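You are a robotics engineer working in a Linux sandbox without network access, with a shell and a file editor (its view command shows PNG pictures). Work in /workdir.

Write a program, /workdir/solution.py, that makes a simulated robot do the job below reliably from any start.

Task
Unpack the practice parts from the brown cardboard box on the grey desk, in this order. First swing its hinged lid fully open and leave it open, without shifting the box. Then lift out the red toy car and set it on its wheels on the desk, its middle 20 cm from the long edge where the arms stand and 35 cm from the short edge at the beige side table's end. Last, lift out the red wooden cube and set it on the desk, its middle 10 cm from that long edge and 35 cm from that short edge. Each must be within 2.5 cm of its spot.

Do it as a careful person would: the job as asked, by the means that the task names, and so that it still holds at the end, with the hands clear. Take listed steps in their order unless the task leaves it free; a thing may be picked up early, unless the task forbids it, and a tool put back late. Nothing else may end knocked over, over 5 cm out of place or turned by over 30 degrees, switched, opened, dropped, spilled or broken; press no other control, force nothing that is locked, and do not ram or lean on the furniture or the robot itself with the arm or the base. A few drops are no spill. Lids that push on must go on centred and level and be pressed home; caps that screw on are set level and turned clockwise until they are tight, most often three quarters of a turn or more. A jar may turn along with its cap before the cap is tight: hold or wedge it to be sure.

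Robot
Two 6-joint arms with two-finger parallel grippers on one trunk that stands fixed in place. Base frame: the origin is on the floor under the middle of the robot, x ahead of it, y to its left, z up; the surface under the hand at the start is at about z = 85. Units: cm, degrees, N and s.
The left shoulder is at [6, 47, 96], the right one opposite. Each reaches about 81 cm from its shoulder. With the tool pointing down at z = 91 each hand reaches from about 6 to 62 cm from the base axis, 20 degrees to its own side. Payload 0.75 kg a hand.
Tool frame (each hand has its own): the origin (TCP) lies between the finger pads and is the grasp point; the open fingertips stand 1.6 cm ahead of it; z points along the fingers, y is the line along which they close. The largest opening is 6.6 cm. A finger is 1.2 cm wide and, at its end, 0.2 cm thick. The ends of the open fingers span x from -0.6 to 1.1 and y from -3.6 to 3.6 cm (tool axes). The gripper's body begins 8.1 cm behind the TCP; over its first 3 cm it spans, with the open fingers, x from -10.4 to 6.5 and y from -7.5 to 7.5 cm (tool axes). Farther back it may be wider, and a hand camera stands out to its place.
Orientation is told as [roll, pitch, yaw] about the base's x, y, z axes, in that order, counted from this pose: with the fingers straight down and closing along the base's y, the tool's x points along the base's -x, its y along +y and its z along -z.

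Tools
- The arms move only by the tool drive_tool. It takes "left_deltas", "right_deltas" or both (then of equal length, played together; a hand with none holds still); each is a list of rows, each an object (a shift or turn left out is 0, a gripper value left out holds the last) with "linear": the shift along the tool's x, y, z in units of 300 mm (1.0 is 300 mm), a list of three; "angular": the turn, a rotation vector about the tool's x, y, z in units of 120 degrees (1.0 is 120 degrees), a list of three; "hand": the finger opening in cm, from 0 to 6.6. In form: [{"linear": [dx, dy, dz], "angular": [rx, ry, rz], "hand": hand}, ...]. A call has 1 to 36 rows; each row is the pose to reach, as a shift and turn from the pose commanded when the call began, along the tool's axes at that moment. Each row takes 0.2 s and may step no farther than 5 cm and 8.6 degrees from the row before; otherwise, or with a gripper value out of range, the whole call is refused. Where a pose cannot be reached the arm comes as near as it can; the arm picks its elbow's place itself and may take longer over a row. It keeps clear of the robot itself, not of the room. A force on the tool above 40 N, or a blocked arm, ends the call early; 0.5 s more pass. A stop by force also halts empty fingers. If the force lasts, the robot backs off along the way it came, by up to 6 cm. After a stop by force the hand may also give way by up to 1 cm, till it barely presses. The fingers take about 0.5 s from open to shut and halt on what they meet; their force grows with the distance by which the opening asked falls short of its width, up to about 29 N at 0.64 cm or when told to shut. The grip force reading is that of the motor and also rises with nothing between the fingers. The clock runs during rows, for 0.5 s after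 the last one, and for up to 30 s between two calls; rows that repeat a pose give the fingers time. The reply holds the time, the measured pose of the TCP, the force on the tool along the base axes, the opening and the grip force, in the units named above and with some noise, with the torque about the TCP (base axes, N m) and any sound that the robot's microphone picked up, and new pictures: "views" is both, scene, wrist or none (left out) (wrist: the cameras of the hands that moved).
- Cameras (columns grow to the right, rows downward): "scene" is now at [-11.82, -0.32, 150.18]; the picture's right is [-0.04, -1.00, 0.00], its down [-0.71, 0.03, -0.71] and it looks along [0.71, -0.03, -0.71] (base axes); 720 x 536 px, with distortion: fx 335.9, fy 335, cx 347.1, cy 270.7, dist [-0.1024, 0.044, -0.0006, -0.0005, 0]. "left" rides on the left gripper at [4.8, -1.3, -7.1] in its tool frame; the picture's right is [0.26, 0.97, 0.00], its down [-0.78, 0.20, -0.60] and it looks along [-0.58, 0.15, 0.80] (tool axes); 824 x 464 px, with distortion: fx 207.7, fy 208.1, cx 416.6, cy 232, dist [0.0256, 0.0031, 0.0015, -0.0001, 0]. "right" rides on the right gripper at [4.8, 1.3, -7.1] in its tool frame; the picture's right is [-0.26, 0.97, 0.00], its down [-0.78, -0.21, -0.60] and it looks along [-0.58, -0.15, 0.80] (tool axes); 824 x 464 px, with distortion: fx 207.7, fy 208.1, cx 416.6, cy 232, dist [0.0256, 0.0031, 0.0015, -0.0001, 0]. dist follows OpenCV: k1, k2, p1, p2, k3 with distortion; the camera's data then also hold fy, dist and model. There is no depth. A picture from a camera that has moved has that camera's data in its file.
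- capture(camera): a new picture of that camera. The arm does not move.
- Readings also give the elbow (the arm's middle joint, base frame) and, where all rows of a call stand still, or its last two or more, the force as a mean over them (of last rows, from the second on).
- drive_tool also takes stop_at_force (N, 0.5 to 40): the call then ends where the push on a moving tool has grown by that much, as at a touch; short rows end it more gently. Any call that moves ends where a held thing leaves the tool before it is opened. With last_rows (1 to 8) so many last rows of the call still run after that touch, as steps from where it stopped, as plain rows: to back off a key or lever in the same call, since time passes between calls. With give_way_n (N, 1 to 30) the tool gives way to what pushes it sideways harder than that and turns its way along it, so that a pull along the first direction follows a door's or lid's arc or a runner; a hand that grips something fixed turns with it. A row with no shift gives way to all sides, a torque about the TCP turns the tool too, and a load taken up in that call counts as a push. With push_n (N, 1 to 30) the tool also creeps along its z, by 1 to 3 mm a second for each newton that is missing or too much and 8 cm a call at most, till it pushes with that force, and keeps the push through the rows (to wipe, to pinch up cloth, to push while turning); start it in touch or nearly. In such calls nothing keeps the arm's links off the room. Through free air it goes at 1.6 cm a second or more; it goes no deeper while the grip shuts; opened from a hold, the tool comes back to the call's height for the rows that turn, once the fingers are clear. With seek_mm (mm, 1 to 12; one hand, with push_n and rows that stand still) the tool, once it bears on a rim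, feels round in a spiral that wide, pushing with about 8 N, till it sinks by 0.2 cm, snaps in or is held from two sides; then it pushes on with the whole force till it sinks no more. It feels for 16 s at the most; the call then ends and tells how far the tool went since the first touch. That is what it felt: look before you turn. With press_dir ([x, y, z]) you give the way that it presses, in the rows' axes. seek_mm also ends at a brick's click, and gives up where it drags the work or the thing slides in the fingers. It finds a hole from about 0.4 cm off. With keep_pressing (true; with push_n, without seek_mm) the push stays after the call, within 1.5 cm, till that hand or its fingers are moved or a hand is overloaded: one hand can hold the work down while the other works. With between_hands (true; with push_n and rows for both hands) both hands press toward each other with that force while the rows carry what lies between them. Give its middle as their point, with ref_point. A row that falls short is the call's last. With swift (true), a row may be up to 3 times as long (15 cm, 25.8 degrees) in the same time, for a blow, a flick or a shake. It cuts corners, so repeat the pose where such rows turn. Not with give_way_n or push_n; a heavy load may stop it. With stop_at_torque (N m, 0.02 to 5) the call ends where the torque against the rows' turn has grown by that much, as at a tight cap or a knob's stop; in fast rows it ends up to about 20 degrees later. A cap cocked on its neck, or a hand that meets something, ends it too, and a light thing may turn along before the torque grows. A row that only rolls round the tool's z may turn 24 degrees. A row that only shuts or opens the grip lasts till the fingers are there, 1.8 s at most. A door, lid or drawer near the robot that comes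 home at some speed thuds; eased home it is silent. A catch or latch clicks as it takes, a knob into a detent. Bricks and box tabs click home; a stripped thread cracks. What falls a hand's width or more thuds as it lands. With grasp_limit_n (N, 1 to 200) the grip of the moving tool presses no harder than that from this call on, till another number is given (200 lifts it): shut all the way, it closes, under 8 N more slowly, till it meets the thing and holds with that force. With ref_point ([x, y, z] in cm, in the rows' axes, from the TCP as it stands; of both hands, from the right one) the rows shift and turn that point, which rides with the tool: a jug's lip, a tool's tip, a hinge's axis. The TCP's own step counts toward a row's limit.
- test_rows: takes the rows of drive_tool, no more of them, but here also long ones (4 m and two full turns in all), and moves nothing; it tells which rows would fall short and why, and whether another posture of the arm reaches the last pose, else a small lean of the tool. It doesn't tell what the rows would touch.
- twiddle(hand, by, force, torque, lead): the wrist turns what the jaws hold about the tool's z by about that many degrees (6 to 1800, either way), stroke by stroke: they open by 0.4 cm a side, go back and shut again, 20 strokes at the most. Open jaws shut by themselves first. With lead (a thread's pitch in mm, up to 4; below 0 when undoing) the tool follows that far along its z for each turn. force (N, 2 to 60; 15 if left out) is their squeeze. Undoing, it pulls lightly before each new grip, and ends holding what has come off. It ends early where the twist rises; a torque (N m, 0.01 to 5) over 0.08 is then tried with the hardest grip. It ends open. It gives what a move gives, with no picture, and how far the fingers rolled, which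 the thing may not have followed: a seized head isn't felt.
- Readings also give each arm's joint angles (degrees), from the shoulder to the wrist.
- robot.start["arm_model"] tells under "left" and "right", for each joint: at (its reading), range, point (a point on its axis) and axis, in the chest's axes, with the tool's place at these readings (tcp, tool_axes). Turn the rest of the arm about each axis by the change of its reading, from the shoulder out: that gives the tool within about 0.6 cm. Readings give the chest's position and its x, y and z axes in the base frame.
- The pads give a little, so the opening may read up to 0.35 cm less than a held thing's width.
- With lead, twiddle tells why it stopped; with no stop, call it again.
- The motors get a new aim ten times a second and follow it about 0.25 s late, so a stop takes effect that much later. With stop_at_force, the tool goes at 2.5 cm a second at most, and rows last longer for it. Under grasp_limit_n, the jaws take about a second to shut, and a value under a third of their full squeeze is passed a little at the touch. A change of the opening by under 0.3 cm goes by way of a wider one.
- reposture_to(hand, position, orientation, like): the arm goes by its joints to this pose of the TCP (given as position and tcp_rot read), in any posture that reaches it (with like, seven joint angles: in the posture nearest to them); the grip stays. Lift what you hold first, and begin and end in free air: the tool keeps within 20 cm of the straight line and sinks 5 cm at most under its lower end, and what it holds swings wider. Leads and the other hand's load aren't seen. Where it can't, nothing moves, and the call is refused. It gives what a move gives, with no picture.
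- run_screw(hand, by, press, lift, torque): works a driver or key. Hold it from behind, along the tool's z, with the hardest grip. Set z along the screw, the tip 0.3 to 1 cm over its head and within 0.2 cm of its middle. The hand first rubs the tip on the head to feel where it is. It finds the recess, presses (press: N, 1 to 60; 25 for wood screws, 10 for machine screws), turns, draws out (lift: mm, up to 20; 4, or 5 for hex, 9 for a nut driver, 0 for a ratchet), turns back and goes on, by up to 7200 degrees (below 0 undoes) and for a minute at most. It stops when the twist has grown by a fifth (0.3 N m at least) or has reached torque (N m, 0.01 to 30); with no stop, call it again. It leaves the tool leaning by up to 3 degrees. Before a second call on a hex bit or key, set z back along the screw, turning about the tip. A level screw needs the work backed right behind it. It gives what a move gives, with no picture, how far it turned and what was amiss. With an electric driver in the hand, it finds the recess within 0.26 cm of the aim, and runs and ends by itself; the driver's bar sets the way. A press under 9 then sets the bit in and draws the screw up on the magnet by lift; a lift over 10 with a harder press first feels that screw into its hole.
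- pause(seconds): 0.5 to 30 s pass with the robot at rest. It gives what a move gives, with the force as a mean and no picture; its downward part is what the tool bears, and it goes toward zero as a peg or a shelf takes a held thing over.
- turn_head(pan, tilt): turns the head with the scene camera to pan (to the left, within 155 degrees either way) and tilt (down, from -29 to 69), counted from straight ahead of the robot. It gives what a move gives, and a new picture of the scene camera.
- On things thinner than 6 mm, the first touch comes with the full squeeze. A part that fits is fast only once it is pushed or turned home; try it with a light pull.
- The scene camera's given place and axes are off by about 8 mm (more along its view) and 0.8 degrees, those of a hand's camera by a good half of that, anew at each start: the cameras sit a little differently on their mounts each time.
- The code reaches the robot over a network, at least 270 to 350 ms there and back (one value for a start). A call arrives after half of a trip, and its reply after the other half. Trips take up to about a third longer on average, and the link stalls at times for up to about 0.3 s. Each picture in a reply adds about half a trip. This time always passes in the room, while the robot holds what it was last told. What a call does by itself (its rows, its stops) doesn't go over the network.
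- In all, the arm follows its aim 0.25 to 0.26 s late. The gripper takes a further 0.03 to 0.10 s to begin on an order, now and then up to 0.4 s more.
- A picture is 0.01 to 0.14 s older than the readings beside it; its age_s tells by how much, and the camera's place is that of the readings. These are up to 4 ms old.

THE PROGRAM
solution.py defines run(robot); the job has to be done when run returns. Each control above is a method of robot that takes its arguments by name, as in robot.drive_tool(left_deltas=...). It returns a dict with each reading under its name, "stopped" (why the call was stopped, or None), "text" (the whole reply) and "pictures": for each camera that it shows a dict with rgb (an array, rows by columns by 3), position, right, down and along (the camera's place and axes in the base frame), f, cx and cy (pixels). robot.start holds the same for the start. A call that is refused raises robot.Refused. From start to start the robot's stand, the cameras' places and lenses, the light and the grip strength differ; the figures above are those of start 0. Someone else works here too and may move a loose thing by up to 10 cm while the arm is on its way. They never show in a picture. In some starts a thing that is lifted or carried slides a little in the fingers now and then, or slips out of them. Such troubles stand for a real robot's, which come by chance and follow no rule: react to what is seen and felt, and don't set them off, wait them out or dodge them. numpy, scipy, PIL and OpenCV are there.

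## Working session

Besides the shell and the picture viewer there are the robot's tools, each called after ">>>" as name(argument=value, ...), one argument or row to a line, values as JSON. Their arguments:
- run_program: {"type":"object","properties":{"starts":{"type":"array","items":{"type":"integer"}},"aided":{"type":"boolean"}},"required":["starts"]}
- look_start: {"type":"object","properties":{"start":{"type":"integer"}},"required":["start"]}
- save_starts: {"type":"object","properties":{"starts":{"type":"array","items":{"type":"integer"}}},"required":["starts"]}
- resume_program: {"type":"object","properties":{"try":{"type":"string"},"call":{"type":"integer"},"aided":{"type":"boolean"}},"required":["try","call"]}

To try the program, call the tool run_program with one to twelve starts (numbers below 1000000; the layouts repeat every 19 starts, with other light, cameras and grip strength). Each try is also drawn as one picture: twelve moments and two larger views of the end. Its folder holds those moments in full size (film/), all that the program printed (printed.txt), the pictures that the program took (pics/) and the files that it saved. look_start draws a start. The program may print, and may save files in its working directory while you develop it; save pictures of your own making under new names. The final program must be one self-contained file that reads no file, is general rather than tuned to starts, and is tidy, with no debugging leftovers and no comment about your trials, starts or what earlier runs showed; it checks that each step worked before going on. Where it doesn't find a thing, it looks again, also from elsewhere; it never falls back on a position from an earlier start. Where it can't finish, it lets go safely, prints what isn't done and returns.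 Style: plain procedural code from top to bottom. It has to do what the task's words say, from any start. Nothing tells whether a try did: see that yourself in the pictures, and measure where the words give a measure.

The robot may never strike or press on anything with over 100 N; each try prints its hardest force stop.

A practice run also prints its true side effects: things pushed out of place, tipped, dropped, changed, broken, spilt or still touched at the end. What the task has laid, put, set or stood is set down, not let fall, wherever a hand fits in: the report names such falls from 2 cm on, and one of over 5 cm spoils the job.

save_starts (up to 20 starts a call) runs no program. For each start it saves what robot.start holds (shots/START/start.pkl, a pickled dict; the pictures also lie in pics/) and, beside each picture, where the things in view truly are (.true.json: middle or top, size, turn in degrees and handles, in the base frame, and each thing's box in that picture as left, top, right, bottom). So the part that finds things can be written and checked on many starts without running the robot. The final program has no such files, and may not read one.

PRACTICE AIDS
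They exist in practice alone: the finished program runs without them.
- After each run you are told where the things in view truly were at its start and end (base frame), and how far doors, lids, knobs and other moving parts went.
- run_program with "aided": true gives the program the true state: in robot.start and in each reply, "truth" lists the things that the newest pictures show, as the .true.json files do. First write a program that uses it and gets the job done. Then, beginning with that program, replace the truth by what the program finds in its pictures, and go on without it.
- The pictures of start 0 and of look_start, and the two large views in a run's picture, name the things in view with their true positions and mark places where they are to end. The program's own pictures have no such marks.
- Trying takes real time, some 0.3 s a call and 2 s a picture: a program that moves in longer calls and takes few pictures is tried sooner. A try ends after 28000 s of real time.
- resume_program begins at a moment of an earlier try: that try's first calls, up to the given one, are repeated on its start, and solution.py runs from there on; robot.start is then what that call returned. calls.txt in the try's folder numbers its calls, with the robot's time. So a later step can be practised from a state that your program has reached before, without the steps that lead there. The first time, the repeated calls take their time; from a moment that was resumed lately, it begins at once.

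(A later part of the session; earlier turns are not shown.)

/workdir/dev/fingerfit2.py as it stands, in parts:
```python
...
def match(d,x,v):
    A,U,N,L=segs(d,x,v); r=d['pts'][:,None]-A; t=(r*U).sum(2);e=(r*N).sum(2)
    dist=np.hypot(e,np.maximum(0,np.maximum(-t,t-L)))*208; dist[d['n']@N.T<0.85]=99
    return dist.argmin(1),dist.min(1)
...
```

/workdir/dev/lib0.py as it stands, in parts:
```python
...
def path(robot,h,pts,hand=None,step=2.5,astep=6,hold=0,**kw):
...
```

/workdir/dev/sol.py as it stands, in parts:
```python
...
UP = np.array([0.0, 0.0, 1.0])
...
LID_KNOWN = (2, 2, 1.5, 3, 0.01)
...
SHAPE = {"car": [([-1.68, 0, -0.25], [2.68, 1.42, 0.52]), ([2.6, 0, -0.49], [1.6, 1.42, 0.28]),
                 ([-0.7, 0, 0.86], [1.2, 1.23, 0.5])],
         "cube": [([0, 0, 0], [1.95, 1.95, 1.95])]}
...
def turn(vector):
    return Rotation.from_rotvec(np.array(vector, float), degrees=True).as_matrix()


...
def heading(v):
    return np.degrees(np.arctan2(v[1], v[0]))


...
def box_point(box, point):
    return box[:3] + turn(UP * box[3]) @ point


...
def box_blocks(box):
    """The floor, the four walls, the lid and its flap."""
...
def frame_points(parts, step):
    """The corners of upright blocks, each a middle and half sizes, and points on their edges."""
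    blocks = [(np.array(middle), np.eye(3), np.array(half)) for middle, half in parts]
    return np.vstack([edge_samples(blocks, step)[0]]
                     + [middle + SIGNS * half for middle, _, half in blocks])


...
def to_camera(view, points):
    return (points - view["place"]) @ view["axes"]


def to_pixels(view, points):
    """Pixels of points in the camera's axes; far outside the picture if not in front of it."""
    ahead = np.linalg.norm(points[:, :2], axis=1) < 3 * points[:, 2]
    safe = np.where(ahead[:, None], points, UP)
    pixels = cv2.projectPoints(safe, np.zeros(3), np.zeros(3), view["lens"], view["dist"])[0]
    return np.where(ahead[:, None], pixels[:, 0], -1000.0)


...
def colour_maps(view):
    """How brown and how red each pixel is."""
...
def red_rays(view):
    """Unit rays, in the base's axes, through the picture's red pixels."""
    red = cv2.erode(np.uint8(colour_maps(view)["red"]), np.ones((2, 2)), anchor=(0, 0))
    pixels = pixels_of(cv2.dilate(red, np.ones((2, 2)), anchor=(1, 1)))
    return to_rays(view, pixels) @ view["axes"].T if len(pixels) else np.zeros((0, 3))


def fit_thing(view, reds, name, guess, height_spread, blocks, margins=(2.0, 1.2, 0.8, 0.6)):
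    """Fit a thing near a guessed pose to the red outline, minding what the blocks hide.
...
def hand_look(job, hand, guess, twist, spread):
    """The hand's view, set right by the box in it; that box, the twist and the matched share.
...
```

```bash
cd /workdir && cat > dev/lg.sh <<'E'
#!/bin/bash
# compact view of a try's log: lg.sh RUN [width] [t = keep the things' truth]
k='s/ (car|cube)\[[-0-9.,]*\]\/[^ ]*//g'; [ -n "$3" ] && k='s/ L1[45][0-9.]*//'
sed -E 's/^drive //; s/^hand_look *//; s/array//g; s/np.float64//g; s/  */ /g; s/\[ /[/g; s/, /,/g; s/ w6\.6[0-9]*//; s/\] \[[-0-9.,]*\] F/] F/; s/ t[0-9.]+ / /; s/\.0\b//g' /workdir/runs/$1/out.txt | sed -E "$k" | awk '/^box/{printf " %s",$0; next}{printf "\n%s",$0}' | sed -E 's/tw\[[^]]*\] //g; s/ \]/]/g' | cut -c1-${2:-190}; echo
E
dev/lg.sh 015_start10 175 | sed -n '2,62p'
```

```text
find_box_and_spots [35.63 10.6 85.02 -0.49 0.] {'car': ([40.95,-13.83,85.02]),'cube': ([30.95,-13.79,85.02])}
#0 r n11 [28.06,-37.86,107.98] F[11.6,5,4.3] w6.59 L-0 B[35.5,10]/-90
#1 l n19 [25.52,10.33,101.25] F[1.5,1.9,3.8] w6.59 L-0 B[35.5,10]/-90 box[36.18 10.85 84.42 1.33 0.] sh0.99 tip[-6.02 0.07 13.17]
#2 l n4 [27.7,10.24,94.36] F[-1.5,-3.3,5.9] w6.59 L-0 B[35.5,10]/-90 box[36.26 11.17 84.74 1.18 0.] sh0.98 tip[-4. -0.36 5.97]
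#3 l n5 [29.47,10.62,90.96] F[-0.8,-3,6.1] w6.59 L-0 B[35.5,10]/-90 box[36.24 11.25 84.81 1.31 0.] sh0.94 tip[-2.22 -0.13 2.5]
#4 l n4 [30.5,10.74,89.83] F[-1.6,-0.3,4.6] w6.59 L-0 B[35.5,10]/-90 box[36.16 11.83 84.95 1.16 0.] sh0.98 tip[-1.12 -0.61 1.23]
#5 l n4 [31.08,10.89,89.14] F[-3.7,7.6,4] w6.59 L-0 B[35.5,10]/-90 box[36.14 12.08 84.99 1.16 0.] sh0.96 tip[-0.52 -0.7 0.51]
#6 l n3 [31.53,10.74,89.24] F[-2.3,2.5,3.4] w6.59 L-0 B[35.5,10]/-90 box[36.14 12.25 84.99 1.09 0.] sh0.99 tip[-0.04 -1.06 0.6]
#7 l n1 [31.68,10.82,89.24] F[-2.4,2.8,-0.7] w6.59 L-0 B[35.5,10]/-90
#8 l n2 [31.62,10.94,89.12] F[-1.8,2.7,-6.5] w6.59 L-0 B[35.5,10]/-90
#9 l n4 [31.67,10.77,90.47] F[-1.2,2.1,-9.3] w6.59 L5.9 B[35.8,9.9]/-90
#10 l n4 [31.59,10.82,92.18] F[1,1.8,-9.2] w6.59 L15 B[35.9,9.9]/-90
#11 l n2 [31.5,10.71,93.07] F[1.9,1.6,-10] w6.59 L19.6 B[35.9,9.9]/-90
#12 l n3 [31.46,10.65,94.17] F[0.5,0.7,-10.3] w6.59 L24.9 B[35.9,9.9]/-90
#13 l n4 [31.99,10.81,95.56] F[-0.7,0.4,-9.3] w6.59 L32.8 B[36,9.9]/-90 box[36.22 12.47 84.98 1.07 32.11] sh0.82 tip[0.22 -1.22 6.95] box[36.26 12.47 84.97 1.08 32.06] sh0.85 
#14 l n5 [33.78,12.2,97.71] F[-0.2,-2.3,-7.8] w6.59 L47.4 B[36.1,10]/-90 box[36.29 12.36 84.96 1.1 46.32] sh0.71 tip[2.02 0.24 9.11] box[36.3 12.31 84.97 1.1 46.19] sh0.71 tip
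#15 l n22 [47.95,12.21,101.3] F[-13.3,12.8,-3.5] w6.59 L123.2 B[36,10.1]/-90 box[36.11 12.31 84.86 1.08 124.22] sh0.95 tip[16.18 -0.12 12.83] box[36.13 12.32 84.87 1.09 123.91
#16 l n5 [50.04,12.1,98.03] F[-15.5,15.9,-4.5] w6.59 L139.8 B[36,10.1]/-90
#17 l n2 [50.26,12.19,97.5] F[-9.6,8.2,0.6] w6.59 L143.6 B[36,10.1]/-90
#18 l n5 [48.28,12.13,98.4] F[16.8,-17.3,1.7] w6.59 L146.4 B[36,10.1]/-90 box[36.09 12.31 84.84 1.08 140.86] sh0.83 tip[15.83 0.03 10.21]
#19 l n4 [49.68,12.5,99.05] F[-14.9,14.8,-4.2] w6.59 L146.4 B[36,10.1]/-90
#20 l n7 [50.53,12.26,96.66] F[-11.7,11.7,-1.3] w6.59 L149.5 B[36,10.1]/-90
#21 l n6 [48.3,12.14,98.37] F[16.3,-18.8,1.9] w6.59 L150 B[36,10.1]/-90 box[36.02 12.3 84.81 1.08 144.5] sh0.85 tip[15.93 0.04 10.2]
#22 l n5 [50.11,12.34,98.69] F[-14.6,15.4,-5.2] w6.59 L150 B[36,10.1]/-90
#23 l n7 [50.85,12.14,96.12] F[-14.8,14.1,-1.2] w6.59 L150 B[36.1,10.1]/-90
#24 l n7 [48.34,11.99,98.06] F[16,-17,2.7] w6.59 L150 B[36,10.1]/-90 box[35.99 12.34 84.79 1.08 144.77] sh0.90 tip[15.97 -0.16 9.92]
#25 l n18 [27.79,40.13,108.62] F[10.3,-4.6,6.1] w6.59 L150 B[36,10.1]/-90
#26 r n1 [27.74,-38.1,108.12] F[2.2,0.1,0.3] w6.59 L150 B[36,10.1]/-90
track_box [36.31 10.76 85.02 -0.86 150.74]
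#27 l n16 [44.4,10.68,109.75] F[-11.6,17.8,-10.2] w6.59 L150 B[36,10.1]/-90 box[35.34 10.91 85. 0.77 149.22] sh0.91 tip[12.55 0.15 21.48]
#28 l n4 [44.89,10.31,104.55] F[0.6,-4,7.8] w6.59 L150 B[36,10.1]/-90 box[35.55 10.94 85. 0.97 149.61] sh0.89 tip[12.83 -0.44 16.26]
#29 l n5 [46.63,10.89,100.4] F[2.4,-3.3,7.6] w6.59 L150 B[36,10.1]/-90 box[35.57 10.79 85. 1.29 150.17] sh0.85 tip[14.54 0.19 12.12]
#30 l n4 [47.58,10.94,98.74] F[-5.1,5.2,1.1] w6.59 L150 B[36,10.1]/-90 box[35.6 10.69 85. 1.13 151.93] sh0.89 tip[15.44 0.38 10.47]
#31 l n5 [48.69,11.27,98.35] F[-14,14.3,-2.4] w6.59 L150 B[36,10.1]/-90 box[35.67 10.01 85. 1.16 153.68] sh0.89 tip[16.49 1.37 10.09]
#32 l n3 [49.18,11.18,98.51] F[-4.5,4,1.6] w6.59 L150 B[36,10.1]/-90 box[35.69 9.54 85. 1.18 153.5] sh0.89 tip[16.97 1.67 10.24]
#33 l n5 [49.46,9.33,98.24] F[-14.5,16.3,-4.7] w6.59 L150 B[36,10.1]/-90
#34 l n3 [49.76,9.34,97.6] F[-8.4,9.6,-1.1] w6.59 L150 B[36,10.1]/-90
#35 l n5 [47.96,9.48,98.36] F[14.4,-18.1,0.1] w6.59 L150 B[36,10.1]/-90 box[35.61 9.49 84.95 1.18 153.09] sh0.89 tip[15.96 0.16 10.07]
#36 l n18 [27.55,40.1,108.42] F[10.6,-3.6,5.8] w6.59 L150 B[36,10.1]/-90
#37 r n1 [27.7,-38.1,108.15] F[0.9,0.7,0.6] w6.59 L150 B[36,10.1]/-90
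track_box [36.31 10.75 85.02 -0.84 150.]
find_things car[36.11 4.53 86.8] inbox[-0.12 -6.22 1.78] yaw-92 up1 cube[36.53 17.81 87.42] inbox[0.11 7.06 2.4] yaw-1 up1
plan_move {'cost': (3.4),'hand': 'right','opening': (4.1),'width': (2.9),'grasp': (([36.1,4.6,87.7]),([0.01,0.34,-0.94]),([-1. ,0.04,-0.])),'place': (([41. ,-13.8,87.3]),([0.0
#38 r n19 [36.32,2.55,97.73] F[-13.2,-19.5,-4.7] w6.59 L150 B[36,10.1]/-90 box[36.2 10.05 84.88 -0.39 150.] sh0.94
find_things car[36.22 3.83 86.65] inbox[0.06 -6.22 1.78] yaw-90 up1 cube[36.31 17.18 87.28] inbox[0.06 7.13 2.4] yaw-2 up1 box[36.2 10.05 84.87 -0.39 150.] sh0.94
plan_move {'cost': (2.88),'hand': 'right','opening': (4.1),'width': (2.9),'grasp': (([36.2,3.9,87.5]),([0. ,0.34,-0.94]),([-1. ,0.01,-0.])),'place': (([41.1,-14.5,87.1]),([0. 
#39 r n3 [36.31,2.97,94.51] F[0.4,-1.5,4.6] w4.1 L150 B[36,10.1]/-90 box[36.09 9.93 84.93 -0.42 150.] sh0.76
#40 r n4 [36.03,3.08,91.94] F[2.1,1.3,6.6] w4.1 L150 B[36,10.1]/-90 box[35.97 9.88 84.94 -0.38 150.] sh0.79
#41 r n5 [36.11,3.58,89.65] F[2.6,1.8,5.4] w4.1 L150 B[36,10.1]/-90 box[35.98 10.83 84.92 -0.32 150.] sh0.70
#42 r n20 [28.43,-37.55,107.14] F[11,4.8,3.4] w4.1 L150 B[36,10.1]/-90
#43 r n1 [28.33,-37.69,107.16] F[10.8,6.5,3.7] w4.1 L150 B[36,10.1]/-90
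track_box [36.32 10.75 85.02 -0.79 150.]
find_things car[36.08 4.51 86.8] inbox[-0.15 -6.24 1.78] yaw-92 up1 cube[36.53 17.8 87.42] inbox[0.12 7.05 2.4] yaw-1 up1
plan_move {'cost': (3.45),'hand': 'right','opening': (4.1),'width': (2.9),'grasp': (([36.1,4.6,87.7]),([0.01,0.34,-0.94]),([-1. ,0.03,-0.])),'place': (([41. ,-13.8,87.3]),([0.
#44 r n18 [36.31,1.97,97.68] F[-13,-19.5,-5.5] w6.59 L150 B[36,10.1]/-90 box[36.2 10.07 84.88 -0.39 150.] sh0.92
find_things car[36.19 3.85 86.66] inbox[0.03 -6.22 1.77] yaw-90 up1 cube[36.26 17.15 87.29] inbox[0.01 7.08 2.4] yaw-2 up1 box[36.2 10.07 84.88 -0.39 150.] sh0.92
plan_move {'cost': (2.85),'hand': 'right','opening': (4.1),'width': (2.9),'grasp': (([36.2,3.9,87.5]),([0. ,0.34,-0.94]),([-1.,0.,-0.])),'place': (([41.1,-14.4,87.1]),([0. ,0.
#45 r n3 [36.44,3.07,94.64] F[0.8,2,6.1] w4.1 L150 B[36,10.1]/-90 box[36.02 9.76 84.9 -0.44 150.] sh0.76
#46 r n4 [35.67,3.23,91.83] F[2.6,2.8,5.6] w4.1 L150 B[36,10.1]/-90 box[35.98 10.06 84.93 -0.25 150.] sh0.88
#47 r n4 [35.93,3.55,89.66] F[-2.9,-7.3,2.6] w4.1 L150 B[36,10.1]/-90 box[36. 10.61 84.96 -0.21 150.] sh0.78
#48 r n20 [28.2,-37.71,107.3] F[10.7,5.7,4.5] w4.1 L150 B[36,10.1]/-90
```

```bash
cd /workdir && cat > dev/t_pick.py <<'E'
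import sys,pickle; sys.path.insert(0,'/workdir/dev')
import sol
from sol import *
np.set_printoptions(precision=2,suppress=True,linewidth=200)
def load(run):
    D=pickle.load(open(f'/workdir/runs/{run}/log.pkl','rb')); return D['log'],D['job']
if __name__=='__main__':
  out=[]
  for run,ks,bx in (('015_start10',(39,40,41,47),[36,10,85,-.4,150]),):
    L,job=load(run)
    for k in ks:
        job['now']=L[k]; h=[c for c in L[k]['pictures']][0]
        v,b,tw,sh=hand_look(job,h,np.array(bx,float),np.zeros(3),LID_KNOWN)
        g=(box_point(b,[0,-6,0.4+1.38]),turn(UP*(b[3]-90)))
        f=fit_thing(v,red_rays(v),'car',g,0.15,box_blocks(b)[1:]+v['fingers'])
        print(k,b,sh,f['pose'][0],heading(f['pose'][1][:,0]),f['misfit'],f['lack']/f['due'])
        p=f['pose'][0]+frame_points(SHAPE['car'],0.25)@f['pose'][1].T
        im=np.uint8(255*(v['rgb'].clip(0,255)/255.)**0.7)[...,::-1].copy()
        red=colour_maps(v)['red']; e=cv2.morphologyEx(np.uint8(red),cv2.MORPH_GRADIENT,np.ones((2,2)))>0; im[e]=(255,255,0)
        for u in to_pixels(v,to_camera(v,p)): cv2.circle(im,tuple(np.int32(u)),1,(0,255,0),-1)
        out.append(im[:,130:700])
  cv2.imwrite('/tmp/v.png',np.vstack([np.hstack(out[:2]),np.hstack(out[2:])]))
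E
python3 dev/t_pick.py
```

```text
39 [ 36.06   9.89  84.93  -0.15 150.  ] 0.7578125 [36.05  3.89 86.68] -89.59300657834727 0.05715042815146529 0.0
40 [ 35.94   9.87  84.94  -0.11 150.  ] 0.7948717948717948 [35.92  3.95 86.67] -89.57035776554741 0.05538787428497675 0.0
41 [ 35.95  10.94  84.92  -0.08 150.  ] 0.7068965517241379 [35.35  3.21 89.82] -85.9774081323574 0.442082877666758 0.14477792839628648
47 [ 35.96  10.43  84.97   0.06 150.  ] 0.8425925925925926 [35.29  3.24 89.76] -85.64055349021461 0.44443558050653664 0.14496885231808396
```

View /tmp/v.png

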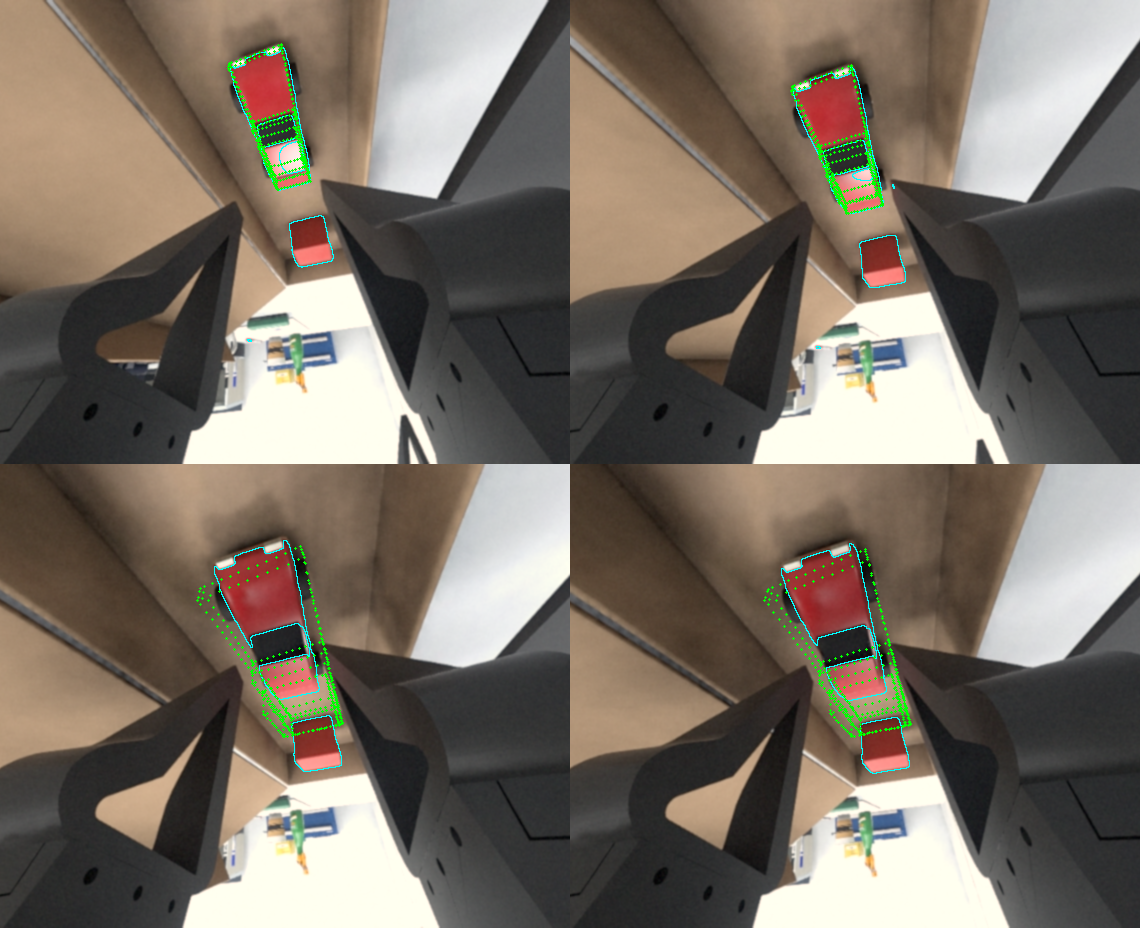

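```bash
cd /workdir && cat > dev/t_lid.py <<'E'
from t_pick import *
import re
def truth(r,n,key):
    for t in r.get('truth') or []:
        if t['name']==n: return t[key]
SP=[(0.12,0.3,0.08,0.4,8),(0.3,0.5,0.2,0.6,8),(0.6,1,0.4,1,8),(2,2,1.5,3,8)]
for run in sys.argv[1:]:
    L,job=load(run); txt=open(f'/workdir/runs/{run}/out.txt').read().split('\n')
    last=None
    for i,l in enumerate(txt):
        m=re.match(r'drive #(\d+)',l)
        if not m or not txt[i+1].startswith('hand_look'): continue
        k=int(m.group(1)); r=L[k]; lid=truth(r,'mailer box lid','now')
        nums=[np.array(x.split(),float) for x in re.findall(r'\[([^]]*)\]',txt[i+1])]
        if lid is not None and lid>100 and last is not None and k<40:
            h=list(r['pictures'])[0]; job['now']=r; o=[]
            for sp in SP:
                v,b,tw,sh=hand_look(job,h,np.r_[last[0][:4],130 if lid<135 else 148],last[1],sp)
                o.append(f"{b[4]-lid:5.1f} ({b[0]:.1f},{b[2]:.1f}) {sh:.2f}")
            print(run,k,h[0],np.round(r[h+'_position']),lid,*o,sep=' | ')
        if lid is not None and lid<60: last=nums
E
cd dev; python3 t_lid.py 014_start2 015_start10 015_start11 015_start19
```

```text
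014_start2 | 22 | l | [ 48.  13. 101.] | 124.1 |   3.5 (36.4,84.5) 1.00 |   2.0 (36.6,84.6) 1.00 |   1.2 (36.7,84.5) 1.00 |  -0.1 (37.0,84.3) 0.98
014_start2 | 25 | l | [50. 12. 97.] | 150.0 |  -5.3 (36.7,84.6) 0.75 |  -2.0 (36.8,84.6) 0.79 |  -2.0 (36.8,84.6) 0.81 |  -1.9 (37.5,84.0) 0.75
014_start2 | 28 | l | [35. 11. 98.] | 150.0 |  -2.0 (36.4,84.6) 0.61 |   1.8 (36.7,85.1) 0.83 |   2.1 (36.7,85.1) 0.91 |   1.1 (36.8,85.2) 0.87
014_start2 | 29 | l | [37. 10. 94.] | 150.0 |  11.7 (36.6,84.5) 0.69 |   5.4 (36.7,85.1) 0.96 |   5.4 (36.8,85.2) 0.94 |   7.0 (36.7,85.2) 0.97
014_start2 | 30 | l | [37.  9. 92.] | 150.0 |   6.8 (36.4,84.5) 0.45 |  -3.1 (36.8,85.2) 0.94 |  -4.6 (36.8,85.2) 0.78 |  -4.8 (36.7,85.2) 1.00
014_start2 | 31 | l | [37.  9. 89.] | 150.0 |   2.7 (36.3,84.5) 0.38 |   2.1 (36.2,84.6) 0.44 |  -4.2 (36.9,85.2) 0.93 |  -7.0 (36.8,85.2) 0.93
015_start10 | 15 | l | [ 48.  12. 101.] | 123.2 |   1.0 (36.1,84.9) 0.95 |   3.8 (35.8,84.8) 0.98 |   5.2 (35.7,84.8) 1.00 |   6.0 (35.6,84.7) 1.00
015_start10 | 18 | l | [48. 12. 98.] | 146.4 |  -6.4 (36.2,84.9) 0.76 |  -1.3 (36.0,84.9) 0.83 |   0.1 (35.9,84.9) 0.84 |   1.0 (35.8,84.9) 0.87
015_start10 | 21 | l | [48. 12. 98.] | 150.0 |  -7.5 (36.1,84.9) 0.73 |   0.3 (35.9,84.8) 0.83 |   1.4 (35.8,84.8) 0.84 |   1.9 (35.7,85.0) 0.86
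015_start10 | 24 | l | [48. 12. 98.] | 150.0 |  -9.0 (36.2,84.9) 0.64 |  -1.0 (35.9,84.8) 0.91 |  -0.4 (35.8,84.9) 0.91 |   0.6 (35.2,85.5) 0.91
015_start10 | 27 | l | [ 44.  11. 110.] | 150.0 |  -3.2 (36.3,85.0) 0.91 |  -2.9 (36.2,85.0) 0.93 |  -2.4 (36.0,84.9) 0.91 |  -0.9 (35.5,84.7) 0.93
015_start10 | 28 | l | [ 45.  10. 105.] | 150.0 |  -5.7 (36.3,85.0) 0.92 |  -5.0 (36.2,84.9) 0.92 |  -3.3 (36.0,84.9) 0.90 |  -0.6 (35.6,85.0) 0.88
015_start10 | 29 | l | [ 47.  11. 100.] | 150.0 |  -6.5 (36.2,84.9) 0.80 |  -2.4 (36.0,84.9) 0.92 |  -0.9 (35.8,84.9) 0.92 |   0.5 (35.0,85.6) 0.90
015_start10 | 30 | l | [48. 11. 99.] | 150.0 | -13.1 (36.2,84.9) 0.55 |  -1.3 (35.9,84.8) 0.85 |  -0.2 (35.8,84.9) 0.88 |   0.8 (35.4,85.2) 0.92
015_start10 | 31 | l | [49. 11. 98.] | 150.0 | -10.0 (36.3,85.0) 0.67 |  -1.7 (35.9,84.8) 0.84 |  -1.1 (35.8,84.9) 0.88 |   0.5 (35.2,85.5) 0.90
015_start10 | 32 | l | [49. 11. 99.] | 150.0 |  -8.6 (36.3,85.0) 0.65 |  -5.2 (36.1,84.9) 0.78 |   1.5 (35.8,84.9) 0.88 |   2.8 (36.0,84.6) 0.89
015_start10 | 35 | l | [48.  9. 98.] | 150.0 |   8.7 (36.2,84.9) 0.78 |  -1.1 (35.8,84.7) 0.90 |  -0.4 (35.8,84.8) 0.90 |   1.1 (35.7,84.9) 0.92
015_start10 | 38 | r | [36.  3. 98.] | 150.0 |  -0.5 (36.2,85.0) 0.61 |   1.3 (36.0,84.9) 0.65 |   0.8 (36.0,84.9) 0.93 |   1.3 (36.1,84.9) 0.92
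015_start10 | 39 | r | [36.  3. 95.] | 150.0 |  -4.8 (36.2,85.0) 0.62 |  -3.7 (36.1,84.9) 0.63 |  -4.1 (36.2,84.9) 0.70 |  -1.4 (36.2,85.0) 0.77
015_start11 | 15 | l | [ 47.  16. 101.] | 122.3 |   3.9 (35.6,85.0) 1.00 |   4.8 (35.5,85.0) 1.00 |   5.3 (35.5,85.0) 1.00 |   5.0 (35.6,84.8) 1.00
015_start11 | 18 | l | [48. 15. 99.] | 146.9 |   2.3 (35.7,85.1) 0.87 |   1.7 (35.7,85.1) 0.85 |   2.3 (35.7,85.1) 0.85 |   2.5 (36.1,84.6) 0.89
015_start11 | 21 | r | [37.  7. 98.] | 146.9 |   5.1 (35.7,84.9) 0.63 |   3.9 (36.0,84.7) 0.66 |   5.1 (36.2,84.6) 0.77 |   4.8 (36.4,84.6) 0.77
015_start11 | 22 | r | [36.  6. 94.] | 146.9 |   5.1 (35.7,84.9) 0.49 |   5.6 (35.9,84.6) 0.61 |   6.8 (35.9,84.5) 0.55 |   7.6 (36.1,84.5) 0.58
015_start11 | 23 | r | [36.  6. 92.] | 146.9 |   1.9 (35.7,85.1) 0.53 |   2.3 (36.2,84.6) 0.63 |   1.6 (36.3,84.7) 0.69 |   1.4 (36.6,84.7) 0.77
015_start11 | 26 | r | [37.  6. 97.] | 146.9 |   3.4 (35.7,84.9) 0.60 |   4.4 (36.0,84.6) 0.80 |   3.8 (36.2,84.6) 0.81 |   3.6 (36.4,84.6) 0.82
015_start11 | 27 | r | [36.  6. 94.] | 146.9 |   3.2 (35.8,85.0) 0.59 |   3.5 (36.2,84.7) 0.67 |   2.3 (36.3,84.6) 0.80 |   1.9 (36.5,84.6) 0.81
015_start11 | 30 | r | [37.  6. 97.] | 146.9 |   3.0 (35.7,84.9) 0.60 |   3.4 (36.1,84.6) 0.76 |   3.7 (36.2,84.6) 0.84 |   3.5 (36.4,84.6) 0.82
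015_start11 | 31 | r | [36.  7. 94.] | 146.9 |   4.3 (35.8,85.0) 0.50 |   3.1 (36.1,84.7) 0.65 |   1.9 (36.3,84.6) 0.76 |   1.0 (36.6,84.7) 0.80
015_start11 | 32 | r | [37.  7. 93.] | 146.9 |   2.9 (35.7,85.1) 0.59 |   4.9 (36.2,84.6) 0.55 |   2.6 (36.3,84.6) 0.71 |   0.4 (36.6,84.6) 0.76
015_start11 | 33 | r | [36.  8. 89.] | 146.9 |   2.1 (35.6,85.0) 0.69 |   3.5 (36.1,84.6) 0.72 |   3.0 (36.2,84.6) 0.82 |   2.8 (36.4,84.6) 0.83
015_start11 | 36 | r | [37.  6. 98.] | 146.9 |   4.6 (35.7,84.9) 0.62 |   4.1 (36.1,84.7) 0.71 |   4.0 (36.2,84.6) 0.78 |   3.6 (36.5,84.6) 0.80
015_start11 | 37 | r | [36.  6. 94.] | 146.9 |   4.0 (35.7,85.0) 0.50 |   4.1 (36.1,84.6) 0.62 |   3.4 (36.2,84.5) 0.75 |   3.8 (36.4,84.6) 0.74
015_start11 | 38 | r | [36.  7. 92.] | 146.9 |   4.2 (35.7,85.1) 0.46 |   6.7 (36.0,84.6) 0.53 |   5.3 (36.1,84.6) 0.55 |   2.9 (36.5,84.6) 0.68
015_start19 | 15 | l | [ 52.  18. 101.] | 121.7 |   3.5 (40.6,84.5) 1.00 |   4.0 (40.5,84.6) 1.00 |   4.7 (40.4,84.6) 1.00 |   5.7 (40.2,84.7) 1.00
015_start19 | 18 | l | [53. 17. 98.] | 149.2 |  -2.6 (40.8,84.7) 0.73 |  -2.5 (40.8,84.7) 0.70 |  -1.4 (40.6,84.9) 0.67 |  -0.0 (40.3,85.1) 0.75
015_start19 | 21 | l | [40.  8. 98.] | 149.2 |   4.0 (40.7,84.7) 0.78 |   2.7 (40.8,84.8) 0.90 |   1.9 (40.8,84.7) 0.90 |   2.0 (41.0,84.7) 0.88
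015_start19 | 23 | l | [41. 12. 93.] | 149.2 |  -1.2 (40.7,84.5) 0.26 |  -1.2 (40.7,84.5) 0.26 |  -1.2 (40.7,84.5) 0.26 |  -7.9 (41.8,86.0) 0.90
015_start19 | 24 | l | [42. 11. 93.] | 149.2 |  -1.4 (40.7,84.5) 0.29 |  -1.2 (40.7,84.5) 0.26 |  -1.1 (40.7,84.4) 0.30 |  -8.7 (41.8,86.0) 0.85
015_start19 | 25 | l | [42. 10. 92.] | 149.2 |  -1.2 (40.6,84.5) 0.26 |  -1.2 (40.6,84.6) 0.26 |  -1.2 (40.6,84.6) 0.26 |  -8.2 (42.0,86.0) 0.88
```

```bash
cd /workdir && dev/lg.sh 015_start19 200 t | sed -n '22,92p' | sed -E 's/ B\[41,15[.0-9]*\]\/-90//; s/ cube\[41[^ ]*//; s/ tip\[[^]]*\]//' | cut -c1-170
```

```text
#19 l n19 [27.83,39.96,108.49] F[10.6,-4.8,6.2] car[41,9,87]/-90/0
#20 r n1 [28.15,-38.01,107.69] F[2.7,1.4,0] car[41,9,87]/-90/0
track_box [39.73 15.8 86.43 0.27 150.]
find_things car[39.79 9.7 88.21] inbox[0.03 -6.1 1.78] yaw81 up1 cube[39.95 22.91 88.84] inbox[0.25 7.1 2.4] yaw-1 up1
plan_move {'cost': (5.28),'hand': 'left','opening': (4.1),'width': (2.9),'grasp': (([39.8,9.7,87.7]),([0.06,0.34,-0.94]),([-0.99,0.16,0.])),'place': (([42.6,-5.9,87.3]),(
#21 l n19 [39.5,8.35,97.76] F[-19.1,28,-9.3] car[41,9,87]/-90/0 box[41.02 14.86 84.74 -0.89 150.] sh0.87
find_things car[40.94 9.09 86.51] inbox[0.01 -5.78 1.78] yaw-91 up1 22.37 87.14] inbox[-0.04 7.5 2.41] yaw3 up1 box[41.05 14.91 84.74 -0.88 150.] sh0.87
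plan_move {'cost': (5.21),'hand': 'left','opening': (4.1),'width': (2.9),'grasp': (([41. ,9.3,87.4]),([-0.01,-0.64,-0.77]),([1. ,-0.01,0.])),'place': (([45.8,-9.6,87.]),(
#22 l n26 [40.56,10.87,93.31] F[15.5,-11.5,-1.3] w4.1 car[41,9,87]/-90/0
#23 l n6 [40.94,11.52,92.74] F[12.5,-8.6,-2.2] w4.1 car[41,9,87]/-90/0 box[41.83 14.9 86. 0.83 150.] sh0.92
#24 l n3 [41.95,11.35,93.15] F[16.9,-9.2,-3.3] w4.1 car[41,9,87]/-90/0 box[41.85 15.34 85.96 1.1 150.] sh0.82
#25 l n5 [42.12,10.1,92.28] F[1.4,0.7,5.3] w4.1 car[41,9,87]/-90/0 box[41.96 15.55 85.96 1.07 150.] sh0.79
#26 l n5 [41.8,9.91,89.09] F[-8.4,6.6,1.4] w4.1 car[41,9,87]/-90/0
#27 l n2 [41.81,9.7,88.5] F[-11.7,9.8,2.9] w4.1 car[41,9,87]/-90/0
#28 l n3 [41.91,9.65,88.5] F[-12.8,8.6,1] w2.82 car[40.9,8.9,87]/-91/0
#29 l n7 [41.78,12.05,93] F[1.4,-2.6,-9.6] w2.82 car[40.9,11.4,91.4]/-90/2
#30 l n2 [41.82,12.21,94.58] F[0.3,-1,-9.9] w2.82 car[41,11.6,93]/-90/1
#31 l n12 [43.94,-8.07,95.11] F[-11.9,24.1,-3] w2.82 car[43.7,-9.1,94.7]/-31/8
#32 l n6 [45.51,-9.67,89.42] F[-14.7,25.7,0.5] w2.82 car[45.2,-10.7,89]/-30/6
#33 l n2 [45.91,-9.68,88.9] F[-9.9,16.8,2.3] w2.82 car[45.6,-10.7,88.4]/-31/6
#34 l n1 [45.93,-9.71,88.38] F[-14.7,26,0.9] w2.82 car[45.6,-10.8,87.9]/-31/6
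#35 l n1 [45.98,-9.9,88.37] F[-2.9,3.7,4.8] w2.82 car[45.7,-11,87.9]/-31/6
#36 l n1 [46.01,-9.87,88.19] F[5,-8.6,4.7] w2.82 car[45.7,-10.9,87.7]/-31/6
#37 l n1 [46.01,-9.88,88.01] F[3.9,-7.1,4.8] w2.82 car[45.7,-10.9,87.5]/-31/6
#38 l n1 [46.04,-9.89,87.66] F[3.9,-6.3,5.5] w2.82 car[45.7,-11,87.2]/-31/6
#39 l n1 [46.07,-9.92,87.37] F[-2,-0.1,5.4] w2.82 car[45.7,-11,86.9]/-31/6
#40 l n1 [46.18,-9.94,87.26] F[7.3,-14.5,6.5] w2.82 car[45.8,-11,86.8]/-31/5
#41 l n1 [46.2,-9.94,87.2] F[6.7,-13.8,7.9] w2.82 car[45.8,-11,86.7]/-31/4
#42 l n1 [46.09,-9.88,87.07] F[4,-10.3,1.2] w2.82 car[45.8,-11,86.6]/-31/1
#43 l n3 [45.95,-9.77,86.92] F[-2.5,5.7,-0.2] w4.12 car[45.7,-10.9,86.6]/-31/0
#44 l n24 [28.25,39.88,107.68] F[11,-3.3,6] w4.12 car[45.7,-10.9,86.6]/-31/0
#45 r n1 [28.12,-38.04,107.79] F[1.1,-0.5,0.3] car[45.7,-10.9,86.6]/-31/0
track_box [39.7 15.78 86.44 0.3 150.]
find_things car[44.66 -10.21 87.81] inbox[4.83 -26.01 1.38] yaw-29 up1 cube[40.02 22.97 88.84] inbox[0.36 7.19 2.4] yaw-3 up1
plan_move {'cost': (0.26),'hand': 'left','opening': (6.5),'width': (4),'grasp': (([40. ,23. ,88.1]),([0.42,-0.02,-0.91]),([0.05,1. ,0.])),'place': (([34.8,-9.2,87.7]),([0
#46 l n10 [37.19,23.68,98.41] F[-7.8,10,-2.5] car[45.7,-10.9,86.6]/-31/0 box[40.96 15.35 84.96 0.19 150.] sh0.85
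find_things car[52.27 -15.93 86.34] inbox[11.2 -31.33 1.38] yaw-43 up1 cube[40.9 22.45 87.36] inbox[-0.04 7.1 2.4] yaw-1 up1 box[40.98 15.34 84.97 0.21 150.] sh0.85
plan_move {'cost': (0.34),'hand': 'left','opening': (6.5),'width': (4),'grasp': (([40.9,22.4,88.1]),([0.42,-0.01,-0.91]),([0.01,1. ,0.])),'place': (([35.7,-9.7,87.7]),([0
#47 l n4 [39.39,22.3,94.62] F[-11.7,8.9,-0.8] car[45.7,-10.9,86.6]/-31/0 box[40.82 15.61 84.81 0.02 150.] sh0.84
#48 l n4 [40.44,22.2,93.14] F[1.7,-1.7,6.7] car[45.7,-10.9,86.6]/-31/0 box[40.88 15.77 84.76 0.19 150.] sh0.80
#49 l n6 [40.3,22.61,90.03] F[2.3,-2,7] car[45.7,-10.9,86.6]/-31/0 box[40.95 15.61 84.9 0.49 150.] sh0.80
#50 l n3 [40.79,22.61,88.72] F[0.9,-2.9,6] car[45.7,-10.9,86.6]/-31/0
#51 l n2 [40.85,22.67,88.03] F[1.5,-2.6,5.9] car[45.7,-10.9,86.6]/-31/0
#52 l n3 [40.93,22.73,87.97] F[-4.7,3.5,3.1] w3.9 car[45.7,-10.9,86.6]/-31/0
#53 l n7 [39.37,23.45,92.28] F[-1.1,1.7,-10.8] w3.9 car[45.7,-10.9,86.6]/-31/0 cube[39.6,22.9,91.7]/-90/2
#54 l n3 [39.55,22.83,94.12] F[1.4,1.1,-10.9] w3.9 car[45.7,-10.9,86.6]/-31/0 cube[39.8,22.3,93.6]/-90/0
#55 l n16 [35.6,-8.59,95.61] F[-14.4,27.7,-7.5] w3.9 car[45.7,-10.9,86.6]/-31/0 cube[35.5,-8.9,94.5]/-148/3
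#56 l n6 [35.67,-9.66,90.73] F[-9.4,17.7,-0.4] w3.9 car[45.7,-10.9,86.6]/-31/0 cube[35.5,-10,89.6]/-149/3
#57 l n3 [35.75,-10.15,89.81] F[4.3,-7.7,6] w3.9 car[45.7,-10.9,86.6]/-31/0 cube[35.5,-10.5,88.7]/-149/2
#58 l n1 [35.75,-10.15,89.41] F[3.5,-8.8,5.2] w3.9 car[45.7,-10.9,86.6]/-31/0 cube[35.5,-10.5,88.3]/-149/2
#59 l n1 [35.68,-10.02,88.64] F[6.6,-11.2,4.5] w3.9 car[45.7,-10.9,86.6]/-31/0 cube[35.4,-10.3,87.5]/-149/2
#60 l n1 [35.63,-9.99,88.34] F[5.6,-11.8,5.5] w3.9 car[45.7,-10.9,86.6]/-31/0 cube[35.4,-10.3,87.2]/-149/2
#61 l n1 [35.71,-10.08,88.21] F[10,-18.6,9.9] w3.9 car[45.7,-10.9,86.6]/-31/0 cube[35.4,-10.4,87.1]/-149/2
#62 l n1 [35.72,-10.12,88.21] F[1.2,-0.6,7] w3.9 car[45.7,-10.9,86.6]/-31/0 cube[35.4,-10.4,87.1]/-149/2
#63 l n1 [35.74,-10.2,88.22] F[4.8,-8.7,8.9] w3.9 car[45.7,-10.9,86.6]/-31/0 cube[35.5,-10.5,87.1]/-149/1
#64 l n1 [35.71,-10.12,88.21] F[-8.7,16,-2.1] w3.9 car[45.7,-10.9,86.6]/-31/0 cube[35.4,-10.5,87.1]/-149/1
#65 l n3 [35.64,-10.05,88.2] F[-8,14.3,0.1] w6.5 car[45.7,-10.9,86.6]/-31/0 cube[35.4,-10.4,87]/-149/0
#66 l n23 [28.28,39.62,107.31] F[11.2,-4.5,5.7] w6.5 car[45.7,-10.9,86.6]/-31/0 cube[35.4,-10.4,87]/-149/0
#67 r n1 [28.1,-38.05,107.81] F[-0.2,-0.4,0.2] car[45.7,-10.9,86.6]/-31/0 cube[35.4,-10.4,87]/-149/0
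track_box [39.71 15.77 86.44 0.35 150.]
find_things car[43.63 -10.46 87.82] inbox[3.75 -26.25 1.39] yaw-21 up1 cube[34.26 -9.67 88.43] inbox[-5.6 -25.41 2.] yaw33 up1
plan_move {'cost': (0.08),'hand': 'right','opening': (5.4),'width': (2.9),'grasp': (([43.8,-10.5,87.2]),([0.16,-0.06,-0.98]),([0.36,0.93,0.])),'place': (([44.9,-8.9,87.2]
#68 r n15 [42.77,-10.37,97.09] F[-15.7,-18.6,-5.6] car[45.7,-10.9,86.6]/-31/0 cube[35.4,-10.4,87]/-149/0 box[39.71 15.77 85. 0.35 150.] sh0.00
find_things car[45.54 -11.96 86.37] inbox[5.65 -27.77 1.37] yaw-33 up1 cube[35.3 -10.91 87.] inbox[-4.57 -26.66 2.] yaw30 up1 box[39.71 15.77 85. 0.35 150.] sh0.00
plan_move {'cost': (0.15),'hand': 'right','opening': (5.4),'width': (2.9),'grasp': (([45.9,-12.2,86.5]),([0.15,-0.09,-0.98]),([0.54,0.84,0.])),'place': (([47. ,-10.6,86.5
#69 r n4 [45.31,-11.56,93.46] F[2.2,2.6,6.6] w5.4 car[45.7,-10.9,86.6]/-31/0 cube[35.4,-10.4,87]/-149/0 box[39.71 15.77 85. 0.35 150.] sh0.00
#70 r n4 [45.71,-11.76,91.31] F[2.9,2.9,6.7] w5.4 car[45.7,-10.9,86.6]/-31/0 cube[35.4,-10.4,87]/-149/0 box[39.71 15.77 85. 0.35 150.] sh0.00
#71 r n5 [45.98,-11.89,88.7] F[1.2,2.6,6.2] w5.4 car[45.7,-10.9,86.6]/-31/0 cube[35.4,-10.4,87]/-149/0 box[39.71 15.77 85. 0.35 150.] sh0.00
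#72 r n3 [46.11,-12.01,87.42] F[3.3,2.8,6.3] w5.4 car[45.7,-10.9,86.6]/-31/0 cube[35.4,-10.4,87]/-149/0
#73 r n2 [46.25,-12.07,86.65] F[-2.4,-0.8,10.2] w5.4 car[45.7,-10.9,86.6]/-31/0 cube[35.4,-10.4,87]/-149/0
#74 r n3 [46.27,-12.16,86.6] F[6.5,6.6,9.8] w2.83 car[45.7,-11.1,86.6]/-31/0 cube[35.4,-10.4,87]/-149/0
```

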